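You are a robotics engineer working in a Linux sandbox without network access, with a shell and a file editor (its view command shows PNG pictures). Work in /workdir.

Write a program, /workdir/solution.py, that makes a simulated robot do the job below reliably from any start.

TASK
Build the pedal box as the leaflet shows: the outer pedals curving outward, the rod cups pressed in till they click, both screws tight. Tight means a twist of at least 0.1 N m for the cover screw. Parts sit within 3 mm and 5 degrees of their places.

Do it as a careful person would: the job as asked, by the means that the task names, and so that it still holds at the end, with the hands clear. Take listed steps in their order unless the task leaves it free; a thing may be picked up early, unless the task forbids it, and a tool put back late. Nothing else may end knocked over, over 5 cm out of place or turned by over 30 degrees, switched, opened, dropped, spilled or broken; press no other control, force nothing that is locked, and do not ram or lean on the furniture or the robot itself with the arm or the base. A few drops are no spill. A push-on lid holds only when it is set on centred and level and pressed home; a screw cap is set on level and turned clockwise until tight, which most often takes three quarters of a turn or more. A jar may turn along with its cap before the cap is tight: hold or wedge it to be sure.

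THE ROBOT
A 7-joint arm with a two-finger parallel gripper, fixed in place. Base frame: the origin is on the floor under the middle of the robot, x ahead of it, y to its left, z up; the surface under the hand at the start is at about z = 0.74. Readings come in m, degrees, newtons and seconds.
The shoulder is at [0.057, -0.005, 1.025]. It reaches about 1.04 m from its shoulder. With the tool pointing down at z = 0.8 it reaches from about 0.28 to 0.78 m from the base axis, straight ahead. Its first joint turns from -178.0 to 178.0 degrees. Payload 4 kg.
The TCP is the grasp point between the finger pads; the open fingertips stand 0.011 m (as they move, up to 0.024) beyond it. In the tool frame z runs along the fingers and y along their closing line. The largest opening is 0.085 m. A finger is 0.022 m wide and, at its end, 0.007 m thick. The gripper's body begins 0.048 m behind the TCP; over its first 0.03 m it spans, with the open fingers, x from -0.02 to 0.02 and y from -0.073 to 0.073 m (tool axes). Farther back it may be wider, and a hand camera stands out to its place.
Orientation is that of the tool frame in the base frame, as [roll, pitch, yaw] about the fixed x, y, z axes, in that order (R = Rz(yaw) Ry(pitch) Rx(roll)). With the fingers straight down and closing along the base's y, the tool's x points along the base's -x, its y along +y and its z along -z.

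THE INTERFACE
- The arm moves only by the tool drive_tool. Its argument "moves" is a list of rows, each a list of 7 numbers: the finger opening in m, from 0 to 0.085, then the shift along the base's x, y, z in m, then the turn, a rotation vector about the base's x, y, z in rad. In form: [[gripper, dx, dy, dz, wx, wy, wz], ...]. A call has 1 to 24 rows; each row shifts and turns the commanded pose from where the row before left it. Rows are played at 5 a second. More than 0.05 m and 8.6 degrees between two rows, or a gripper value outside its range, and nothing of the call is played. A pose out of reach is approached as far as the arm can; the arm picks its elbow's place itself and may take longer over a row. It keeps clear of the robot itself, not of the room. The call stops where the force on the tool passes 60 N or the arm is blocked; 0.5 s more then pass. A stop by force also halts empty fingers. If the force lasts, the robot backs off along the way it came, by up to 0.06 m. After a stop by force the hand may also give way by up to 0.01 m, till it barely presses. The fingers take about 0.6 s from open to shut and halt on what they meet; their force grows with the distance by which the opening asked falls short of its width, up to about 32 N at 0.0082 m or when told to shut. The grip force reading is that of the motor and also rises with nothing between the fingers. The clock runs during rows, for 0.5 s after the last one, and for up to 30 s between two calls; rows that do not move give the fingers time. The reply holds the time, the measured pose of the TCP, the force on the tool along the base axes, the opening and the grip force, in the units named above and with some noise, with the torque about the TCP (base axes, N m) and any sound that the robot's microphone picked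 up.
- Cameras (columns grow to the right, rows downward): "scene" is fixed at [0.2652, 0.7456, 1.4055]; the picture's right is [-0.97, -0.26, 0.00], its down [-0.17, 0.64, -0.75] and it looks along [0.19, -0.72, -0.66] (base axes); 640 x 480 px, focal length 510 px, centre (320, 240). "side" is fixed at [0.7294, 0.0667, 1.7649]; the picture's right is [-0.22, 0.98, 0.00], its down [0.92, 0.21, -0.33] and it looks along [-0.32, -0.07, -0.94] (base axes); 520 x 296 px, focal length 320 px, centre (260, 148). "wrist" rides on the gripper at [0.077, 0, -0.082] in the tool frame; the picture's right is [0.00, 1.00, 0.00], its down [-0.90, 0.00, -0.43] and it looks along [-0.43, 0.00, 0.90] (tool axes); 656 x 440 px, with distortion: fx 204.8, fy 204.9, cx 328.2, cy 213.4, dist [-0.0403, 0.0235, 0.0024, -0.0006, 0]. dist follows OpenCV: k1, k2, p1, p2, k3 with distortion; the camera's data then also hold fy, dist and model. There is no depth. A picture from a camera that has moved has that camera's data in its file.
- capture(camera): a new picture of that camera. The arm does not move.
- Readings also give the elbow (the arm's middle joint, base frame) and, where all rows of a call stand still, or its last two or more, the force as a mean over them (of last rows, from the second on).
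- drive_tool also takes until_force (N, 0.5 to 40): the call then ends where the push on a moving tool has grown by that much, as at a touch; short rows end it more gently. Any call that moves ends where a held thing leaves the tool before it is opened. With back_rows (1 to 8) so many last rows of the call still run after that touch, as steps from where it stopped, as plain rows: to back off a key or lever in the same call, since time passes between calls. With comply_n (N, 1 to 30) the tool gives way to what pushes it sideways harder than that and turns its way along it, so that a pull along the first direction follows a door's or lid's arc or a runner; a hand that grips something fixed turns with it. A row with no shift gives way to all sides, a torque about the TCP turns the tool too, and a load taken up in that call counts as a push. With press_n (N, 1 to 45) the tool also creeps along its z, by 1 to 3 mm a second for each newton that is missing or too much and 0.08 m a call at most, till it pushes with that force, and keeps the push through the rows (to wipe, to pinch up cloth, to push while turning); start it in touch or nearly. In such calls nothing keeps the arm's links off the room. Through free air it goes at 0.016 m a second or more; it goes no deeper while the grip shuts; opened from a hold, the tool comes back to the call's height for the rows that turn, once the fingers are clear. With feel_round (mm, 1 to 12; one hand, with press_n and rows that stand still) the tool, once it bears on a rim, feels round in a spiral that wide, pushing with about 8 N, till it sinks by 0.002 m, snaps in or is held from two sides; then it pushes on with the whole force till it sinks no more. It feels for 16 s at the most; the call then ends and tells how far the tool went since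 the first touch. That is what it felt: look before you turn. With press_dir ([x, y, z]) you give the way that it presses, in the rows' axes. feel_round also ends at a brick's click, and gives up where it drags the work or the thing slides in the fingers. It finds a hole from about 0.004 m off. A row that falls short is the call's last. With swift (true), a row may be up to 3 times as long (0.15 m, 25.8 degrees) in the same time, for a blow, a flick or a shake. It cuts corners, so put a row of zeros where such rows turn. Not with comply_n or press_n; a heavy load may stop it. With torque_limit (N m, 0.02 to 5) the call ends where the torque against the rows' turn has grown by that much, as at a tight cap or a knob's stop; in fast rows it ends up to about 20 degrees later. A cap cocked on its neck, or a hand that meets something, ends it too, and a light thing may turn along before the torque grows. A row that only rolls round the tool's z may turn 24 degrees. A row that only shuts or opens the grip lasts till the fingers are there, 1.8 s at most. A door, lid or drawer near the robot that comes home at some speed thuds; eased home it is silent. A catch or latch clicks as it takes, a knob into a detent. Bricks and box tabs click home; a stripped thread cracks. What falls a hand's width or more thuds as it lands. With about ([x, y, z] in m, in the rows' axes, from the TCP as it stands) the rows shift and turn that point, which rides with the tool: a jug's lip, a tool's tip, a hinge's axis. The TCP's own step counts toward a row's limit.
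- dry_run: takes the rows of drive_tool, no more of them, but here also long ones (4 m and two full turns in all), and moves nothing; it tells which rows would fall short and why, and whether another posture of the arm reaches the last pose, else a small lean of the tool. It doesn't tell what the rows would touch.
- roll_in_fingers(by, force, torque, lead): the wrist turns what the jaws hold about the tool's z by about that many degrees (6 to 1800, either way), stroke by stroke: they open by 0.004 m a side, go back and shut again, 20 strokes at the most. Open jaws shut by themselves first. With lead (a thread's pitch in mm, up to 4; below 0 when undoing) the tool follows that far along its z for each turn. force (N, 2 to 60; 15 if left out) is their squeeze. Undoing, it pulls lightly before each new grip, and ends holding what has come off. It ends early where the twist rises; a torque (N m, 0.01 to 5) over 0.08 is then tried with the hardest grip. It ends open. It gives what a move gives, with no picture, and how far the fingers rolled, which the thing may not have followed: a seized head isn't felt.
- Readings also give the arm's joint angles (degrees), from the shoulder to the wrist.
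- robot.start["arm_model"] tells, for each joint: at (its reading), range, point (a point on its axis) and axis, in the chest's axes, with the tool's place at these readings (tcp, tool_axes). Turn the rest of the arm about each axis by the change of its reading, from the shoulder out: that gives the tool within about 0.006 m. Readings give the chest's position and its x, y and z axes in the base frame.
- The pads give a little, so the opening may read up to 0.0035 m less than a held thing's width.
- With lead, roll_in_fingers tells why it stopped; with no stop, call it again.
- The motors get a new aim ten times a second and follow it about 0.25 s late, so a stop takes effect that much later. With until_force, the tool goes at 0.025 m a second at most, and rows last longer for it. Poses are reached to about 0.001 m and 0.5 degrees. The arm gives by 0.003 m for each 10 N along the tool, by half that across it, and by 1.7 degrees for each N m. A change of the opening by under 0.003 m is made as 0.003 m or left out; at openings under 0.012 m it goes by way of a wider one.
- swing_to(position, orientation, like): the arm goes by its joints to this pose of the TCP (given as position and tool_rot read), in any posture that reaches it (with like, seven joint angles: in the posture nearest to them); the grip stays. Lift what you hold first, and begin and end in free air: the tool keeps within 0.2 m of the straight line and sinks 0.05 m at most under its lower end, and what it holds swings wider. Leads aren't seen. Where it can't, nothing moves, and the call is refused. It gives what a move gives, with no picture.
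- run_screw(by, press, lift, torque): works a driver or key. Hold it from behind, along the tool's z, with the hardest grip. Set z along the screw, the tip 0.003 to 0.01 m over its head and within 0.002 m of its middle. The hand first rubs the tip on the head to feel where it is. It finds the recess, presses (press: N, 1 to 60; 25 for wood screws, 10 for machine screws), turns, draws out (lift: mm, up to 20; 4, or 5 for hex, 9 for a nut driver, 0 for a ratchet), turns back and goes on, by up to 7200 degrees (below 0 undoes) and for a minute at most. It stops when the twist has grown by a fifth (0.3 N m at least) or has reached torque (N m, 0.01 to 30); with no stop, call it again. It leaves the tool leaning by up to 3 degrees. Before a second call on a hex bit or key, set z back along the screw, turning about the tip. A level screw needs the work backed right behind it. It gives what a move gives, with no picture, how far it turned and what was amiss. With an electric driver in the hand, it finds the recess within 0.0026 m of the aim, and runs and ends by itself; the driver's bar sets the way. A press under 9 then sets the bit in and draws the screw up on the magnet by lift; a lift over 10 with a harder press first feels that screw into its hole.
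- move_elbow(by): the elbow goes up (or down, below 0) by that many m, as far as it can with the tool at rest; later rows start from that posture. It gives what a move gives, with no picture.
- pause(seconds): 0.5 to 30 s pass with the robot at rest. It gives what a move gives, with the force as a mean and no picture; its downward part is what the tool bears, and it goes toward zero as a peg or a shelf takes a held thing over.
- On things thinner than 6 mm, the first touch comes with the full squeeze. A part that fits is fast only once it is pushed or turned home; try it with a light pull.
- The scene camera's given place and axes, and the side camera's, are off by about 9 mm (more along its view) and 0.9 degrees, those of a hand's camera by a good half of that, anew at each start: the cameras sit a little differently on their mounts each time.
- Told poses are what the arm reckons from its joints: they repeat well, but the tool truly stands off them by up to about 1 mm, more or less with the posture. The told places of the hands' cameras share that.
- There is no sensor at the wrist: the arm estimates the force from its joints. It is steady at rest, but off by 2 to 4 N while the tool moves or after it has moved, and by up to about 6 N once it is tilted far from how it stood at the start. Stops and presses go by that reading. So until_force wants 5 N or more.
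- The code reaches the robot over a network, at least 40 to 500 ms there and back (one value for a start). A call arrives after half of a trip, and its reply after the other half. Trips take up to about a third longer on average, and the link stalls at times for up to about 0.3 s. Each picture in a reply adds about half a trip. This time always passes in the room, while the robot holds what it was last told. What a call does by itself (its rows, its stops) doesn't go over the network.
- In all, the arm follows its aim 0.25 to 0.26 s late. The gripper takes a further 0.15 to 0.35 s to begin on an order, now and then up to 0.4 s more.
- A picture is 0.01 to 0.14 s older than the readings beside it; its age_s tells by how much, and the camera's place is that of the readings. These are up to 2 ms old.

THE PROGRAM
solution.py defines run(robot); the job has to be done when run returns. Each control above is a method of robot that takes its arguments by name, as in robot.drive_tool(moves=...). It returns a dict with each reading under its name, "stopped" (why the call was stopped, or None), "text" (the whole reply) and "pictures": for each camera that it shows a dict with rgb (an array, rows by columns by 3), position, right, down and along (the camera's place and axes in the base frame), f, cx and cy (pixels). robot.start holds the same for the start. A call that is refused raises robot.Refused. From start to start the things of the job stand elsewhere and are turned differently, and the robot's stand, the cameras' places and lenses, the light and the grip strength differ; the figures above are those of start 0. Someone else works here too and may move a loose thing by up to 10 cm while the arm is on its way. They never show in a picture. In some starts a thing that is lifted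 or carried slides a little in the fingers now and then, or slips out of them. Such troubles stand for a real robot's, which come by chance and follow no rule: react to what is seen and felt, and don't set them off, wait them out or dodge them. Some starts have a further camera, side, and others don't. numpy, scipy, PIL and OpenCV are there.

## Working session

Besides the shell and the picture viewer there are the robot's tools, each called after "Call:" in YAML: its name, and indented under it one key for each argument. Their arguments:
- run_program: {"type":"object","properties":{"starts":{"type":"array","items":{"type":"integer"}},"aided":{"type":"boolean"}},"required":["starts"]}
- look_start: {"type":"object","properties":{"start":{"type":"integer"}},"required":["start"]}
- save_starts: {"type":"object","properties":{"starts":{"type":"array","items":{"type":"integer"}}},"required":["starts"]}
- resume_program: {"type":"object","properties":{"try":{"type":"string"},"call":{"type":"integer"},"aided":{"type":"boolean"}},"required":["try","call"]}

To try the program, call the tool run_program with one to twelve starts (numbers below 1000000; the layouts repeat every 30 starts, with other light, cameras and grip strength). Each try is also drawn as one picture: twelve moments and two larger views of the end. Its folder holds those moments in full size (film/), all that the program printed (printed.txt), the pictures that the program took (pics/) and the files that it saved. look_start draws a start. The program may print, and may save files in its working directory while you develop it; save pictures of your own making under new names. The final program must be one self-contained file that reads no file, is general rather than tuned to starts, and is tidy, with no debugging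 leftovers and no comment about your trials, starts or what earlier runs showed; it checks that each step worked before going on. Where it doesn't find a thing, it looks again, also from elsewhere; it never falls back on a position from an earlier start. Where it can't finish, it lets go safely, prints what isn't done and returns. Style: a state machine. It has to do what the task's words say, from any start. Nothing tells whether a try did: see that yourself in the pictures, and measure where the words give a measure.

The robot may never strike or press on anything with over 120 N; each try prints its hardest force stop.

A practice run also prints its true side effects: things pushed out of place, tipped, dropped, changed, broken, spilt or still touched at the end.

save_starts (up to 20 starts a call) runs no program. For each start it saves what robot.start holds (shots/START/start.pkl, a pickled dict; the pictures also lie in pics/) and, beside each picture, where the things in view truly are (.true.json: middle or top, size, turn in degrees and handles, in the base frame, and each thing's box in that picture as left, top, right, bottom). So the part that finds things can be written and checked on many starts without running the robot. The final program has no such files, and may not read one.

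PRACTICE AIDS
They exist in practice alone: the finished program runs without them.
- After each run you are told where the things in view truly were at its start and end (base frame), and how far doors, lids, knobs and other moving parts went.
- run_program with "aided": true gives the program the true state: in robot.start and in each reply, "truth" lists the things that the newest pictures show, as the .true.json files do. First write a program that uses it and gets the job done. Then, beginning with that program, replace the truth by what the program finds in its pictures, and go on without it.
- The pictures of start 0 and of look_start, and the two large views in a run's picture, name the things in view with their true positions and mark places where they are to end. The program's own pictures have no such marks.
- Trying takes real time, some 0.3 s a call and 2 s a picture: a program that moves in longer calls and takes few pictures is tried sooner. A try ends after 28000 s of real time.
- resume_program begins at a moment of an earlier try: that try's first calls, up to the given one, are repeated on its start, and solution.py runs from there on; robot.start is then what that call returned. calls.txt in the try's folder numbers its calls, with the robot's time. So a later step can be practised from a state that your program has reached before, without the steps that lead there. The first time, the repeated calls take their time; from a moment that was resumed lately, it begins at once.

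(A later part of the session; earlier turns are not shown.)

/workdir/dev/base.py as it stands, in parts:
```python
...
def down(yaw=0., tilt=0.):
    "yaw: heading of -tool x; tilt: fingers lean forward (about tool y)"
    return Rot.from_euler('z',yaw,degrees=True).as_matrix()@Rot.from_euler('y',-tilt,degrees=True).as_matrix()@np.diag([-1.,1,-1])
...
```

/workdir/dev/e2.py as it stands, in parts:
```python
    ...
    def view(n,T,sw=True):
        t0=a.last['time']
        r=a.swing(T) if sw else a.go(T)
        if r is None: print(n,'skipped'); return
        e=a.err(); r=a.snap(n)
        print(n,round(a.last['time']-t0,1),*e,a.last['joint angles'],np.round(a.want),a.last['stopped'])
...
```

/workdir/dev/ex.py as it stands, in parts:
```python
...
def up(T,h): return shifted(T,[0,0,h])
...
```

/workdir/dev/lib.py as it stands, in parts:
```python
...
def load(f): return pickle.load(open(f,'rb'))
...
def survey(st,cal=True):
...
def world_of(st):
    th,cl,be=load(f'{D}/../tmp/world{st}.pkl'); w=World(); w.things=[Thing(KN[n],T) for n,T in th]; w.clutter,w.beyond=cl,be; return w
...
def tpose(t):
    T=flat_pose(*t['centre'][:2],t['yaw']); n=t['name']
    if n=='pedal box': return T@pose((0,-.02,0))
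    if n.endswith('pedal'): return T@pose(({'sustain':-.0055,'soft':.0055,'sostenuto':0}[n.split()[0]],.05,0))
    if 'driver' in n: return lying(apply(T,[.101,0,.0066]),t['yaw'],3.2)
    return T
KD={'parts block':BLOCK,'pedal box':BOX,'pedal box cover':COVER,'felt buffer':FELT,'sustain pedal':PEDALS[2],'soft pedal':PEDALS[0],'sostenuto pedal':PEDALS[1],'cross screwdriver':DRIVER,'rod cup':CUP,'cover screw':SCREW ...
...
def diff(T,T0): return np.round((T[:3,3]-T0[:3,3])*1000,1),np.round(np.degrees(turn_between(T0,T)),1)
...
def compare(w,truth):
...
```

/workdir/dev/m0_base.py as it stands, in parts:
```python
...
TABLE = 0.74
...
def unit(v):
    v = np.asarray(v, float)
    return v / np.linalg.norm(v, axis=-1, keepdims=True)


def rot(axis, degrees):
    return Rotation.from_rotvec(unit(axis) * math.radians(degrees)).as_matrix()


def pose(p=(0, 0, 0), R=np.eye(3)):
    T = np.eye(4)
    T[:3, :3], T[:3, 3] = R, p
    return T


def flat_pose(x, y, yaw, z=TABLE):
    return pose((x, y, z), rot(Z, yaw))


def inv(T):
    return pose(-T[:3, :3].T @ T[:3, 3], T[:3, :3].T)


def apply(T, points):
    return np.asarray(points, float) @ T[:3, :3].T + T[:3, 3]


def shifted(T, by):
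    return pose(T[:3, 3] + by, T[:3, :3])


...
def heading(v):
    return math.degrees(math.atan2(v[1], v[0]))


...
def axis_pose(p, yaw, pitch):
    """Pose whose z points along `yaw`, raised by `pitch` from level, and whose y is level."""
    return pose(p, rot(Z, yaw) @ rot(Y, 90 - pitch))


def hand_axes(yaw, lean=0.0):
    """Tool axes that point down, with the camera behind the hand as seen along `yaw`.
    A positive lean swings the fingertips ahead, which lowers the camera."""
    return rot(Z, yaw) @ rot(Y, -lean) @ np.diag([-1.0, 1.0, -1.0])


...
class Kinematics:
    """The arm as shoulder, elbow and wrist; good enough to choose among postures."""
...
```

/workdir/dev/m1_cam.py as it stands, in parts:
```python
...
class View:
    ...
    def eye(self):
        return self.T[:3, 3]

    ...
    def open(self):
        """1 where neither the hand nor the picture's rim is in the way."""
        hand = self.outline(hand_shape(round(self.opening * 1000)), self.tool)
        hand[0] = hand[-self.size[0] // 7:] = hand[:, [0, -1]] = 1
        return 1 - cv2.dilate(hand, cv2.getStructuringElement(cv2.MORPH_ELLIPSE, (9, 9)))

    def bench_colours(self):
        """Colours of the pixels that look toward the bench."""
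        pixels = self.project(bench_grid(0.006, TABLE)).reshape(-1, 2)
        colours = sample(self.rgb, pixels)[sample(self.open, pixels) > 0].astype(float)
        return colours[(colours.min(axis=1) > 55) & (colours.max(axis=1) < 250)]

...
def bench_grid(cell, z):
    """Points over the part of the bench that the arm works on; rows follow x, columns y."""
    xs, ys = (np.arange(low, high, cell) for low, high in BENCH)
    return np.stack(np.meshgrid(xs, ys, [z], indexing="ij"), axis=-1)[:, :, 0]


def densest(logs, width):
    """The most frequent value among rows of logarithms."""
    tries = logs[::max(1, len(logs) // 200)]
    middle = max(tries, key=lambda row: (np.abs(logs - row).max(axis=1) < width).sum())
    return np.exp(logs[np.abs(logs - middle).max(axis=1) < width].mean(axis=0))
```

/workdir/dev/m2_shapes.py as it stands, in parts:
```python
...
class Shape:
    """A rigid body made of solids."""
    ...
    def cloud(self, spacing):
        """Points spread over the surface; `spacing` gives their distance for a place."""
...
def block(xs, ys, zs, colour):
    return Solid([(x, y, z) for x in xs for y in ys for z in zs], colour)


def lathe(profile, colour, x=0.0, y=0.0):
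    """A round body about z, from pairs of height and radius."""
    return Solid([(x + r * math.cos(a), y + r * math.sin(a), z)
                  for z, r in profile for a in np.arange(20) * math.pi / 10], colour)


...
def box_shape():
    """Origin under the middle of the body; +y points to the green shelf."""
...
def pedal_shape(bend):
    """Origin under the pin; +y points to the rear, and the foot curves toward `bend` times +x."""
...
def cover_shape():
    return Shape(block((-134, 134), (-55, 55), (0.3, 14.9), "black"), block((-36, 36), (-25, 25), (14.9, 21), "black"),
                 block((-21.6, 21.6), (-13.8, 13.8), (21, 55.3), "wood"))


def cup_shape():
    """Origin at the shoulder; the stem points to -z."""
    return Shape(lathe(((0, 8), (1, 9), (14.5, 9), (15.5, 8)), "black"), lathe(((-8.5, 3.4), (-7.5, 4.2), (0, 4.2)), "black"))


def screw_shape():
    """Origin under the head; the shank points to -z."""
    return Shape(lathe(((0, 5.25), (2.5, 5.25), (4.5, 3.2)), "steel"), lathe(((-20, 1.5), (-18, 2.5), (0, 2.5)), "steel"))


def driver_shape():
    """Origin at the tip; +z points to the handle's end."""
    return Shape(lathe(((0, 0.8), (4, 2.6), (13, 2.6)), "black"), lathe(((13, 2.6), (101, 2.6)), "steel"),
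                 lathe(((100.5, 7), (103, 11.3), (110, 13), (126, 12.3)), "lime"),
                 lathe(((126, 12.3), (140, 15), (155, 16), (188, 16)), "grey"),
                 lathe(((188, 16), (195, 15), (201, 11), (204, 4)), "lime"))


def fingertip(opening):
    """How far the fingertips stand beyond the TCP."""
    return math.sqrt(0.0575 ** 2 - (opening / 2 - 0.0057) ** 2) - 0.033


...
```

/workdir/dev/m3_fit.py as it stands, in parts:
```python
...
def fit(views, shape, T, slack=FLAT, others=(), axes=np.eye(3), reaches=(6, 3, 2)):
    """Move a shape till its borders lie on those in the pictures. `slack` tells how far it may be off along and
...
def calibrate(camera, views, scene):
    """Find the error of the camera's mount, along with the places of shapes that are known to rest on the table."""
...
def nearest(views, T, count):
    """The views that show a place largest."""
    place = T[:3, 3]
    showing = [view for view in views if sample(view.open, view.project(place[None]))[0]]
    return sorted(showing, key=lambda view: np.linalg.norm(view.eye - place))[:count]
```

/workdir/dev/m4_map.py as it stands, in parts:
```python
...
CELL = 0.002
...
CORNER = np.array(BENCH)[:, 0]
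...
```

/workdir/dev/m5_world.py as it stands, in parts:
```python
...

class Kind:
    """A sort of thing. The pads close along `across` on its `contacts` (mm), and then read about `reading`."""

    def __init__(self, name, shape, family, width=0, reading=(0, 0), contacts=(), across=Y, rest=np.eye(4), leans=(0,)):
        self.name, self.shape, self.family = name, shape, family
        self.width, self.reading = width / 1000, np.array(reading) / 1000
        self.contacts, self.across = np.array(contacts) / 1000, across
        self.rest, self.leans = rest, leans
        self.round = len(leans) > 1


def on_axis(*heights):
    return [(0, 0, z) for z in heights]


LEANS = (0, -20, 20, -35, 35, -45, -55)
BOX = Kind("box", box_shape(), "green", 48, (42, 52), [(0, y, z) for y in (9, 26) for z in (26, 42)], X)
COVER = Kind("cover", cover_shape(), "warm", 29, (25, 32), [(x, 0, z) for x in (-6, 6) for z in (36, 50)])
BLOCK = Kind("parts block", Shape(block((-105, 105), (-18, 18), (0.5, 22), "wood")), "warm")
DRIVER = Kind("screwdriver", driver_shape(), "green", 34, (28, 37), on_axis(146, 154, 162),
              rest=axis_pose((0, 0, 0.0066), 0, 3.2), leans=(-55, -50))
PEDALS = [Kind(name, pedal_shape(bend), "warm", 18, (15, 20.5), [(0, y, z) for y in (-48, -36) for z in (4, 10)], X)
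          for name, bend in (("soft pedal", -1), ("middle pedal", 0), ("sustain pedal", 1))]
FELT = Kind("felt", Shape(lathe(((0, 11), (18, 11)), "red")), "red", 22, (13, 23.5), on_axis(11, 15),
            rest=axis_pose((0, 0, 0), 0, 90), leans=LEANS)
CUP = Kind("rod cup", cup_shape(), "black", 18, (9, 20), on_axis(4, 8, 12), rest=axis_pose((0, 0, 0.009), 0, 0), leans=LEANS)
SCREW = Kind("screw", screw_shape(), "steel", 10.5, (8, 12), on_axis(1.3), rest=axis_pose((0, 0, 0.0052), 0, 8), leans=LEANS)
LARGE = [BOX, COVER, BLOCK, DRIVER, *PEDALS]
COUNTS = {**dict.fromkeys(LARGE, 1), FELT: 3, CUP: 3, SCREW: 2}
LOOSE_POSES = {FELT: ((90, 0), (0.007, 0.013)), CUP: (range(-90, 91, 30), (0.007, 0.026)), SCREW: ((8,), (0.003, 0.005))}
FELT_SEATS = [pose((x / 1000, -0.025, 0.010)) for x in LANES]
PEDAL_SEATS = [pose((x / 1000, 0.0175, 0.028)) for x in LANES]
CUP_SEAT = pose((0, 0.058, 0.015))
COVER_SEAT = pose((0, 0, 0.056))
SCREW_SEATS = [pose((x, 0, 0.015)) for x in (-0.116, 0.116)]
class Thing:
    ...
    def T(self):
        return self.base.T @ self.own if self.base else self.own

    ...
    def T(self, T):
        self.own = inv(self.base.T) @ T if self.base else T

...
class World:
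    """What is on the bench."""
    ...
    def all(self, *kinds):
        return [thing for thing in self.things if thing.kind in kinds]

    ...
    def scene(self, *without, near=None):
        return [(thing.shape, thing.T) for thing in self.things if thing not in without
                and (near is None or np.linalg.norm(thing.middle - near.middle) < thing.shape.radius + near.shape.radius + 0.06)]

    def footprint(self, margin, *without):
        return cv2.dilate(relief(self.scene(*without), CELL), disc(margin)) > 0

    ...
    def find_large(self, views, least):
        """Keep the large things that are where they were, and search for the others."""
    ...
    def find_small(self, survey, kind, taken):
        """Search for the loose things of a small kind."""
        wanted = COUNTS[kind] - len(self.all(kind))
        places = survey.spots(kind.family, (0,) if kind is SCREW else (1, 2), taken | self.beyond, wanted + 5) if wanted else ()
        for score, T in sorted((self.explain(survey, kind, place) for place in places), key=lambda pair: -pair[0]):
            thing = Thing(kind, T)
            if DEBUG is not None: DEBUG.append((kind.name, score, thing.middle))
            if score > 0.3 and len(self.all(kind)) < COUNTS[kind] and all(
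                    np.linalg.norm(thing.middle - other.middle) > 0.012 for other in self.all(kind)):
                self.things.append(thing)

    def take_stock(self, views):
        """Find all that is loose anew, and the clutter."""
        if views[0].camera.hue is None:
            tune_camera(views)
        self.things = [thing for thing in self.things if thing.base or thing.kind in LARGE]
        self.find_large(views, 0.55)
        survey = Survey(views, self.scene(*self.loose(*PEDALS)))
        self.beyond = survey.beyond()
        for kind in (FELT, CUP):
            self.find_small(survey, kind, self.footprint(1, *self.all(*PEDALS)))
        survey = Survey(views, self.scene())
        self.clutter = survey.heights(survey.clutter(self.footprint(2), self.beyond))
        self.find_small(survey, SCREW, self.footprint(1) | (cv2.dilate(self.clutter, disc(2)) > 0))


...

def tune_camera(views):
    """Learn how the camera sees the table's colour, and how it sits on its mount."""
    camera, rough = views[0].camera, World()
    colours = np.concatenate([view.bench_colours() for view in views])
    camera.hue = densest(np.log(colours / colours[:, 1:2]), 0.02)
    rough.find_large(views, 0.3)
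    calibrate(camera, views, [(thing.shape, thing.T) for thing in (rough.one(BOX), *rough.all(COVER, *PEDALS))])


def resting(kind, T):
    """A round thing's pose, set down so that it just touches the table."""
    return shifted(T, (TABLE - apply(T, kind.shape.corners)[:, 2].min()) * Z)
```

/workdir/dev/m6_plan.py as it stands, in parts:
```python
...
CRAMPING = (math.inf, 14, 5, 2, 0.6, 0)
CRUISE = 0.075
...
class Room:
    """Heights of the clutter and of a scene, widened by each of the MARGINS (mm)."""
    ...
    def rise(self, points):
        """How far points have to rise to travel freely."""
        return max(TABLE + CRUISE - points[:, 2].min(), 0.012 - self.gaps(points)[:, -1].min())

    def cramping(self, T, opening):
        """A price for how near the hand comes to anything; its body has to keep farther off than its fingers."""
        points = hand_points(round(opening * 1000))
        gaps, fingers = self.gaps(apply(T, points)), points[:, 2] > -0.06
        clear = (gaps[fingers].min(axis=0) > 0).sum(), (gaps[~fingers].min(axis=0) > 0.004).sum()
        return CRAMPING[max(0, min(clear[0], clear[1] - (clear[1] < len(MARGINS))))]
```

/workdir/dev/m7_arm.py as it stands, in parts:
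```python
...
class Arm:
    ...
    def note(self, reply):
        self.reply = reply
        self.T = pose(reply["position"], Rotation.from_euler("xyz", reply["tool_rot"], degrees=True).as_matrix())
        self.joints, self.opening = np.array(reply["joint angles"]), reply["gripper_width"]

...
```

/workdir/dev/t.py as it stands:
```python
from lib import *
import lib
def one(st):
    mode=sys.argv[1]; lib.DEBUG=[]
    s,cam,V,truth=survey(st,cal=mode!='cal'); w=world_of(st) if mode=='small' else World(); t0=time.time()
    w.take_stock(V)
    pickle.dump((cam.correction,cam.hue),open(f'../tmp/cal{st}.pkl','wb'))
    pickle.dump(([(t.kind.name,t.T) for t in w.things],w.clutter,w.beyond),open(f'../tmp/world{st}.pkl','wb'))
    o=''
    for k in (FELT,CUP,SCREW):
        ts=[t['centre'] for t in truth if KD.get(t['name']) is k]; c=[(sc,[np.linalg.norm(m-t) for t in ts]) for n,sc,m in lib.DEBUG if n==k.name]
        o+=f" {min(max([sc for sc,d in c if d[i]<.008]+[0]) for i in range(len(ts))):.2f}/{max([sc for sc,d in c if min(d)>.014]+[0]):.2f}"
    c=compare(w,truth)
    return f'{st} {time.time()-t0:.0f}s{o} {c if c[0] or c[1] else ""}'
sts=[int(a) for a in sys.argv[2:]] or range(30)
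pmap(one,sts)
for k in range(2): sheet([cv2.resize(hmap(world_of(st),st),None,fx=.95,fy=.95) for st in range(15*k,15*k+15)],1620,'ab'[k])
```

```bash
cd /workdir/dev; sed -i 's/if score > 0.3 and len/if score > 0.33 and len/' m5_world.py; cat > t2.py <<'EOF'
from lib import *
for st in (22,20,6):
    s,cam,V,truth=survey(st); old=cam.correction; cam.correction=np.eye(4)
    w=World(); w.find_large(V,.3); print(st,diff(old,np.eye(4)),[(t.kind.name,diff(t.T,tpose([x for x in truth if KD.get(x['name']) is t.kind][0]))[0].tolist()) for t in w.things])
    sc=[(t.shape,t.T) for t in w.all(BOX,COVER,*PEDALS)]
    for i in range(3):
        calibrate(cam,V,sc); print(diff(cam.correction,np.eye(4)))
        w=World(); w.find_large(V,.3); sc=[(t.shape,t.T) for t in w.all(BOX,COVER,*PEDALS)]
        print([round(fit(nearest(V,T,8),sh,T)[1],2) for sh,T in sc],compare(w,truth)[0])
EOF
python t2.py
```

```text
22 (array([-3.6, -3.7, 10. ]), array([ 0.4, -0.4, -0. ])) [('box', [-7.2, -6.7, 0.0]), ('cover', [-6.6, -6.8, 0.0]), ('parts block', [-5.9, -1.9, 0.0]), ('screwdriver', [-2.3, -1.7, 0.0])]
(array([-3.5, -3.6, 10. ]), array([ 0.4, -0.4, -0. ]))
[0.62, 0.78, 0.56, 0.56, 0.55] ['sustain pedal [-4, -3, 0]', 'soft pedal [-4, -3, 0]', 'middle pedal [-3, -2, 0]']
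(array([-4.6, -5. ,  9.2]), array([ 0.4, -0.5, -0.1]))
[0.65, 0.83, 0.78, 0.83, 0.78] []
(array([-4.6, -5. ,  9.2]), array([ 0.4, -0.5, -0.1]))
[0.65, 0.83, 0.83, 0.78, 0.78] []
20 (array([-2.1, -1.3, -0.6]), array([-0. , -0.1, -0.3])) [('box', [-0.8, -2.2, 0.0]), ('cover', [0.5, -1.5, -0.0]), ('parts block', [-1.2, -2.5, 0.0]), ('screwdriver', [0.8, -3.8, 0.0]), ('soft pedal', [-1.8, -2.8, 0.0]), ('sustain pedal', [-2.1, -2.9, 0.0]), ('middle pedal', [-2.5, -2.9, 0.0])]
(array([-2.1, -1.3, -0.6]), array([-0. , -0.1, -0.3]))
[0.63, 0.76, 0.84, 0.76, 0.53] []
(array([-2.1, -1.3, -0.6]), array([-0. , -0.1, -0.3]))
[0.63, 0.76, 0.84, 0.77, 0.53] []
(array([-2.1, -1.3, -0.6]), array([-0. , -0.1, -0.3]))
[0.63, 0.76, 0.84, 0.76, 0.53] []
6 (array([-1.4, -0.5, -1.6]), array([ 0.1, -0.2,  0.2])) [('box', [-0.6, -1.3, 0.0]), ('cover', [-0.2, -1.5, -0.0]), ('parts block', [-1.8, -0.9, 0.0]), ('screwdriver', [-1.5, -1.7, 0.0]), ('soft pedal', [-2.7, -2.3, 0.0]), ('sustain pedal', [-2.3, -2.8, 0.0]), ('middle pedal', [-2.7, -1.1, 0.0])]
(array([-1.4, -0.5, -1.6]), array([ 0.1, -0.2,  0.2]))
[0.52, 0.83, 0.74, 0.69, 0.59] []
(array([-1.4, -0.5, -1.6]), array([ 0.1, -0.2,  0.2]))
[0.52, 0.83, 0.73, 0.68, 0.59] []
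(array([-1.4, -0.5, -1.6]), array([ 0.1, -0.2,  0.2]))
[0.52, 0.83, 0.74, 0.68, 0.59] []
```

```bash
cd /workdir; python - <<'EOF'
p='dev/m5_world.py'; s=open(p).read()
a=s.index("def tune_camera"); b=s.index("def resting")
s=s[:a]+'''def tune_camera(views):
    """Learn how the camera sees the table's colour, and how it sits on its mount."""
    camera = views[0].camera
    colours = np.concatenate([view.bench_colours() for view in views])
    camera.hue = densest(np.log(colours / colours[:, 1:2]), 0.02)
    for least in (0.3, 0.45):
        rough = World()
        rough.find_large(views, least)
        calibrate(camera, views, [(thing.shape, thing.T) for thing in (rough.one(BOX), *rough.all(COVER, *PEDALS))])


'''+s[b:]
s=s.replace("self.find_large(views, 0.55)","self.find_large(views, 0.5)")
a=s.index("class Kind:"); b=s.index("LARGE = ")
s=s[:a]+'''class Kind:
    """A sort of thing. The pads close along `across`, or across the z axis of a round thing, on its `contacts`,
    no lower than its `floor`, and then read within `reading` (all in mm). It lies on a table at `rest`."""

    def __init__(self, name, shape, family, width=0, reading=(0, 0), contacts=(), floor=-999, across=None,
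                 rest=np.eye(4), leans=(0,), rolls=(0,)):
        self.name, self.shape, self.family = name, shape, family
        self.width, self.reading, self.contacts, self.floor = (np.array(v) / 1000 for v in (width, reading, contacts, floor))
        self.across, self.rest, self.leans, self.rolls = across, rest, leans, rolls
        self.round = across is None


def on_axis(*heights):
    return [(0, 0, z) for z in heights]


LEANS = (0, -20, 20, -35, 35, -45, -55)
BOX = Kind("box", box_shape(), "green", across=X)
BLOCK = Kind("parts block", Shape(block((-105, 105), (-18, 18), (0.5, 22), "wood")), "warm", across=Y)
COVER = Kind("cover", cover_shape(), "warm", 29, (25, 32), [(x, 0, z) for x in (-6, 6) for z in (36, 50)], 28, Y)
PEDALS = [Kind(name, pedal_shape(bend), "warm", 18, (15, 20.5), [(0, y, 8) for y in (-48, -36)], 2.5, X, rolls=(0, -6, 6, -12, 12))
          for name, bend in (("soft pedal", -1), ("middle pedal", 0), ("sustain pedal", 1))]
DRIVER = Kind("screwdriver", driver_shape(), "green", 34, (28, 37), on_axis(148, 160),
              rest=axis_pose((0, 0, 0.0066), 0, 3.2), leans=(-55, -45))
FELT = Kind("felt", Shape(lathe(((0, 11), (18, 11)), "red")), "red", 22, (13, 23.5), on_axis(12, 15), 7.5,
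            rest=axis_pose((0, 0, 0), 0, 90), leans=LEANS)
CUP = Kind("rod cup", cup_shape(), "black", 18, (9, 20), on_axis(6, 12), 1.5, rest=axis_pose((0, 0, 0.009), 0, 0), leans=LEANS)
SCREW = Kind("screw", screw_shape(), "steel", 10.5, (8, 12), on_axis(1.3), -4, rest=axis_pose((0, 0, 0.0052), 0, 8), leans=LEANS)
'''+s[b:]
open(p,'w').write(s)
EOF
cat >> dev/m6_plan.py <<'EOF'

    def above(self, T, points):
        """The pose straight over T from which the tool's `points` travel freely."""
        return shifted(T, max(0, self.rise(apply(T, points))) * Z)


class Move:
    """A way to carry a thing: the tool's pose and opening to take it, its pose in the tool, and where it goes."""

    def __init__(self, cost, grasp, opening, hold, goal=None):
        self.cost, self.grasp, self.opening, self.hold, self.goal = cost, grasp, opening, hold, goal


def seat_poses(kind, T):
    """The poses in which a thing fills the seat T, as goals that cost nothing."""
    return [(0, T @ pose(R=rot(Z, yaw))) for yaw in range(0, 360, 15 if kind.round else 180 if kind is COVER else 360)]


def feet_zone(box, margin):
    """The cells under the feet of the fitted pedals."""
    local = apply(inv(box.T), bench_grid(CELL, TABLE))
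    return (np.abs(local[..., 0]) < 0.1 + margin) & (local[..., 1] < 0) & (local[..., 1] > -0.15 - margin)


class Planner:
    """Finds ways to take one thing and to set it down."""

    def __init__(self, world, arm, thing):
        self.world, self.arm, self.thing, self.kind = world, arm, thing, thing.kind
        self.room = Room(world.scene(thing), world.clutter)
        self.release = self.kind.width + 0.005

    def strain(self, T, *openings):
        """A price for having the hand at T."""
        if T[2, 2] > -0.55 or math.isinf(cramping := max(self.room.cramping(T, opening) for opening in openings)):
            return math.inf
        posture = self.arm.kinematics.best(shifted(T, CRUISE * Z), T)
        if not posture:
            return math.inf
        return cramping + posture[0] + np.abs(posture[1] - self.arm.joints).max() / 400

    def approaches(self, T):
        """Axes of the tool whose pads would close on the thing at T, each with a price."""
        if not self.kind.round:
            yaws = heading(T[:3, :3] @ self.kind.across) + np.array([-90, 90])
        else:
            yaws = range(0, 360, 15) if abs(T[2, 2]) > 0.9 else heading(T[:3, 2]) + np.array([0, 180])
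        return [(abs(roll) / 2, hand_axes(yaw, lean) @ rot(X, roll))
                for yaw in yaws for lean in self.kind.leans for roll in self.kind.rolls]

    def squared(self, T, closing):
        """The thing's pose once pads that close along `closing` have lined it up."""
        if self.kind.round:
            x = unit(np.cross(closing, T[:3, 2]))
            R = np.array([x, closing, np.cross(x, closing)]).T
        else:
            across = T[:3, :3] @ self.kind.across
            R = Rotation.from_rotvec(np.cross(across, closing * np.sign(across @ closing))).as_matrix() @ T[:3, :3]
        middle = self.kind.contacts.mean(axis=0)
        return pose(apply(T, middle) - R @ middle, R)

    def seat_pads(self, T, R, opening):
        """Where the TCP should be, with the tool's axes R, for the pads to cover the contacts best; and a price."""
        tip, contacts = fingertip(self.kind.width), apply(T, self.kind.contacts)
        x, z = (v.ravel() for v in np.meshgrid(np.arange(-0.01, 0.0101, 0.0005), np.arange(tip - 0.02, tip, 0.0005)))
        places = contacts.mean(axis=0) - np.outer(x, R[:, 0]) - np.outer(z, R[:, 2])
        local = (contacts - places[:, None]) @ R
        depth = np.minimum(0.011 - np.abs(local[..., 0]), tip - local[..., 2]).min(axis=1)
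        tips = places[:, None] + [R @ (u, side * (opening / 2 + v), tip) for u in (-0.011, 0, 0.011) for v in (0, 0.0075) for side in (-1, 1)]
        clear = (self.room.gaps(tips).min(axis=1) > 0.0007).sum(axis=1)
        price = np.maximum(0, 0.006 - depth) ** 2 * 1.2e5 + np.abs(x) * 20 + (tip - z) * 10
        price[(depth < 0.0012) | (apply(inv(T), tips)[..., 2].min(axis=1) < self.kind.floor)] = math.inf
        k = np.argmin(price + np.array(CRAMPING)[clear])
        return places[k], price[k]

    def best(self, T, goals):
        """The cheapest Move from T to one of the goals, which are pairs of a price and a pose; or None."""
        goals, ends, best = sorted(goals, key=lambda goal: goal[0]), {}, Move(math.inf, None, None, None)
        ups = np.array([goal[2, :3] for _, goal in goals])
        for price, R in self.approaches(T):
            held = self.squared(T, R[:, 1])
            if (ups @ held[:3, :3].T @ R[:, 2]).min() > -0.55:
                continue
            for gap in (0.005, 0.0025):
                opening = self.kind.width + 2 * gap
                place, shallow = self.seat_pads(held, R, opening)
                grasp = pose(place, R)
                cost = price + shallow + (1.5 if gap < 0.005 else 0)
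                if cost >= best.cost or (cost := cost + self.strain(grasp, opening, self.kind.width)) >= best.cost:
                    continue
                hold = inv(grasp) @ held
                key = (hold.round(3) + 0).tobytes()
                if key not in ends:
                    ends[key] = self.end(hold, goals)
                if cost + ends[key][0] < best.cost:
                    best = Move(cost + ends[key][0], grasp, opening, hold, ends[key][1])
        return best if best.hold is not None else None

    def end(self, hold, goals):
        """The cheapest of the sorted goals for a thing that is held so, with its price."""
        least, choice = math.inf, None
        for price, goal in goals:
            tool = goal @ inv(hold)
            price += 3 * max(0, tool[2, 2] + 0.95) + 10 * max(0, tool[2, 2] + 0.8) * (tool[2, 0] < 0)
            if price < least and (price := price + self.strain(tool, self.release, self.kind.width)) < least:
                least, choice = price, goal
        return least, choice

    def sites(self, seat):
        """Goals on the bare table, clear of the pedals' feet, from which the thing can go on to its seat."""
        world, kind = self.world, self.kind
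        small = kind not in LARGE
        taken = world.footprint(0, self.thing) | (world.clutter > 0) | world.beyond | feet_zone(world.one(BOX), 0.01 * small)
        space = np.pad(ndimage.distance_transform_edt(np.pad(~taken, 1))[1:-1, 1:-1] * CELL, 90)
        outline = apply(kind.rest, kind.shape.cloud(lambda _: 0.012))[:, :2]
        outline = np.unique((outline / 0.008).round(), axis=0) * 0.008
        cells = np.argwhere(~taken[::4, ::4]) * 4
        places = CORNER + cells * CELL
        penalty = 0.03 * np.linalg.norm(places - self.thing.T[:2, 3], axis=1) + 0.3 * np.maximum(0, np.linalg.norm(places, axis=1) - 0.7)
        goals = []
        for yaw in range(0, 360, 20 if small else 10):
            offsets = (outline @ rot(Z, yaw)[:2, :2].T / CELL).round().astype(int) + 90
            gaps = space[cells[:, :1] + offsets[:, 0], cells[:, 1:] + offsets[:, 1]].min(axis=1)
            scores = np.where(gaps > 0.007, np.minimum(gaps, 0.04 if small else 0.025) - penalty, -np.inf)
            for _ in range(4):
                k = scores.argmax()
                if np.isfinite(scores[k]):
                    goals.append((100 * (0.04 - scores[k]), flat_pose(*places[k], yaw) @ kind.rest))
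                    scores[np.linalg.norm(places - places[k], axis=1) < 0.07] = -np.inf
        if kind not in (CUP, SCREW):
            return goals
        ends = seat_poses(kind, seat)
        return [(price + onward.cost, goal @ pose(R=rot(Z, spin))) for price, goal in goals
                if (onward := self.best(goal, ends)) for spin in (0, 180)]
EOF
cd dev; python t.py cal 22 20; cat > t3.py <<'EOF'
from lib import *
class A: pass
def desc(m):
    if not m: return None
    def yl(T): return round(heading(T[:3,1])-90)%360, round(math.degrees(math.asin(-T[2,0]))), round(math.degrees(math.asin(T[2,1])))
    return f'c{m.cost:.1f} g{yl(m.grasp)} w{m.opening*1000:.0f} e{yl(m.goal@inv(m.hold))} h{np.round(m.hold[:3,3]*1000,1)}'
st=int(sys.argv[1]); w=world_of(st); a=A(); s=load('../shots/0/start.pkl'); a.kinematics=Kinematics(s); a.joints=np.array(s['joint angles'])
box=w.one(BOX)
for th in w.things:
    k=th.kind
    if k in (BOX,BLOCK): continue
    seat=box.T@(FELT_SEATS[0] if k is FELT else PEDAL_SEATS[PEDALS.index(k)] if k in PEDALS else PEDAL_SEATS[1]@CUP_SEAT if k is CUP else COVER_SEAT if k is COVER else COVER_SEAT@SCREW_SEATS[0]@pose((0,0,.005)) if k is SCREW else pose((.116,0,.076)))
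    t=time.time(); p=Planner(w,a,th); m=p.best(th.T,seat_poses(k,seat)); print(k.name,desc(m),f'{time.time()-t:.1f}s')
    if k is not DRIVER: t=time.time(); g=p.sites(seat); t1=time.time(); m=p.best(th.T,g); print('   park',len(g),desc(m),m and m.goal[:2,3],f'{t1-t:.1f} {time.time()-t1:.1f}s')
EOF
python t3.py 21
```

```text
22 34s 0.71/0.14 0.52/0.24 0.61/0.25 
20 35s 0.71/0.19 0.51/0.26 0.52/0.00 
cover c0.6 g(218, 0, 0) w39 e(270, 0, 0) h[ 0.   0.  54.8] 0.2s
   park 45 c2.6 g(218, 0, 0) w39 e(290, 0, 0) h[ 0.   0.  54.8] [ 0.432 -0.144] 0.6 0.0s
screwdriver c5.2 g(269, -45, 0) w39 e(315, 42, 0) h[101.6   0.  127.7] 0.2s
soft pedal c5.5 g(5, 0, 0) w28 e(0, 0, 0) h[-42.    0.   27.4] 0.2s
   park 132 c2.1 g(5, 0, 0) w28 e(10, 0, 0) h[-42.    0.   27.4] [0.528 0.44 ] 0.2 0.1s
sustain pedal c5.6 g(0, 0, 0) w28 e(0, 0, 0) h[-42.    0.   27.4] 0.1s
   park 103 c2.1 g(0, 0, 0) w28 e(0, 0, 0) h[-42.    0.   27.4] [0.512 0.376] 0.2 0.1s
middle pedal c13.4 g(0, 0, -12) w28 e(0, 0, 0) h[-42.    0.   29.9] 0.1s
   park 108 c12.3 g(180, 0, 12) w28 e(260, 0, 0) h[42.  -0.  29.9] [ 0.696 -0.04 ] 0.2 0.3s
felt None 1.8s
   park 72 c1.4 g(255, 0, 0) w32 e(260, 0, 0) h[ 0.   0.  31.8] [ 0.696 -0.088] 0.0 1.3s
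felt None 1.7s
   park 72 c1.7 g(270, 20, 0) w32 e(300, 20, 0) h[10.6  0.  32.4] [ 0.584 -0.168] 0.0 1.9s
felt None 1.7s
   park 72 c0.7 g(330, 0, 0) w32 e(260, 0, 0) h[ 0.   0.  31.8] [ 0.64  -0.072] 0.0 0.8s
rod cup None 0.1sTraceback (most recent call last):
  File "/workdir/dev/t3.py", line 14, in <module>
    if k is not DRIVER: t=time.time(); g=p.sites(seat); t1=time.time(); m=p.best(th.T,g); print('   park',len(g),desc(m),m and m.goal[:2,3],f'{t1-t:.1f} {time.time()-t1:.1f}s')
                                                                          ~~~~~~^^^^^^^^
  File "/workdir/dev/m6_plan.py", line 120, in best
    if (ups @ held[:3, :3].T @ R[:, 2]).min() > -0.55:
        ~~~~^~~~~~~~~~~~~~~~
ValueError: matmul: Input operand 1 has a mismatch in its core dimension 0, with gufunc signature (n?,k),(k,m?)->(n?,m?) (size 3 is different from 0)
```

```bash
cd /workdir/dev; python - <<'EOF'
p='m5_world.py'; s=open(p).read()
s=s.replace("on_axis(12, 15), 7.5,","on_axis(14, 16), 10.5,").replace("on_axis(6, 12), 1.5,","on_axis(11.5, 14), 1.0,").replace("on_axis(1.3), -4,","on_axis(1.3), -9,")
open(p,'w').write(s)
p='m6_plan.py'; s=open(p).read()
s=s.replace("        for price, R in self.approaches(T):","        for price, R in self.approaches(T) if goals else ():")
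open(p,'w').write(s)
EOF
sed -i 's/pose((0,0,.005))/pose((0,0,.0105))/' t3.py; python t3.py 21 | tail -16
```

```text
felt c15.6 g(285, 0, 0) w32 e(0, 0, 0) h[ 0.   0.  34.8] 1.7s
   park 72 c1.9 g(285, 0, 0) w32 e(260, 0, 0) h[ 0.   0.  34.8] [ 0.696 -0.088] 0.0 1.4s
felt None 1.8s
   park 72 c2.1 g(270, 20, 0) w32 e(300, 20, 0) h[12.6  0.  34.9] [ 0.584 -0.168] 0.0 2.0s
felt c15.1 g(285, 0, 0) w32 e(0, 0, 0) h[ 0.   0.  34.8] 1.8s
   park 72 c1.1 g(285, 0, 0) w32 e(260, 0, 0) h[ 0.   0.  34.8] [ 0.64  -0.072] 0.0 0.9s
rod cup None 0.1s
   park 72 c10.0 g(359, 0, 0) w23 e(320, -2, 0) h[12.7  0.  18.8] [ 0.4   -0.032] 6.7 0.1s
rod cup None 0.1s
   park 72 c8.8 g(333, 0, 0) w28 e(300, -1, 0) h[-12.7   0.   18.2] [ 0.688 -0.04 ] 7.2 0.2s
rod cup None 0.1s
   park 86 c6.0 g(27, 0, 0) w28 e(300, -3, 0) h[12.7 -0.  19.2] [0.36 0.52] 8.5 0.1s
screw None 0.2s
   park 36 c4.7 g(226, 0, 0) w20 e(180, 0, 0) h[ 2.8  0.  20.2] [ 0.664 -0.136] 2.3 0.2s
screw None 0.1s
   park 32 c6.1 g(267, 0, 0) w20 e(320, 0, 0) h[-2.8  0.  20.2] [0.36 0.52] 2.3 0.2s
```

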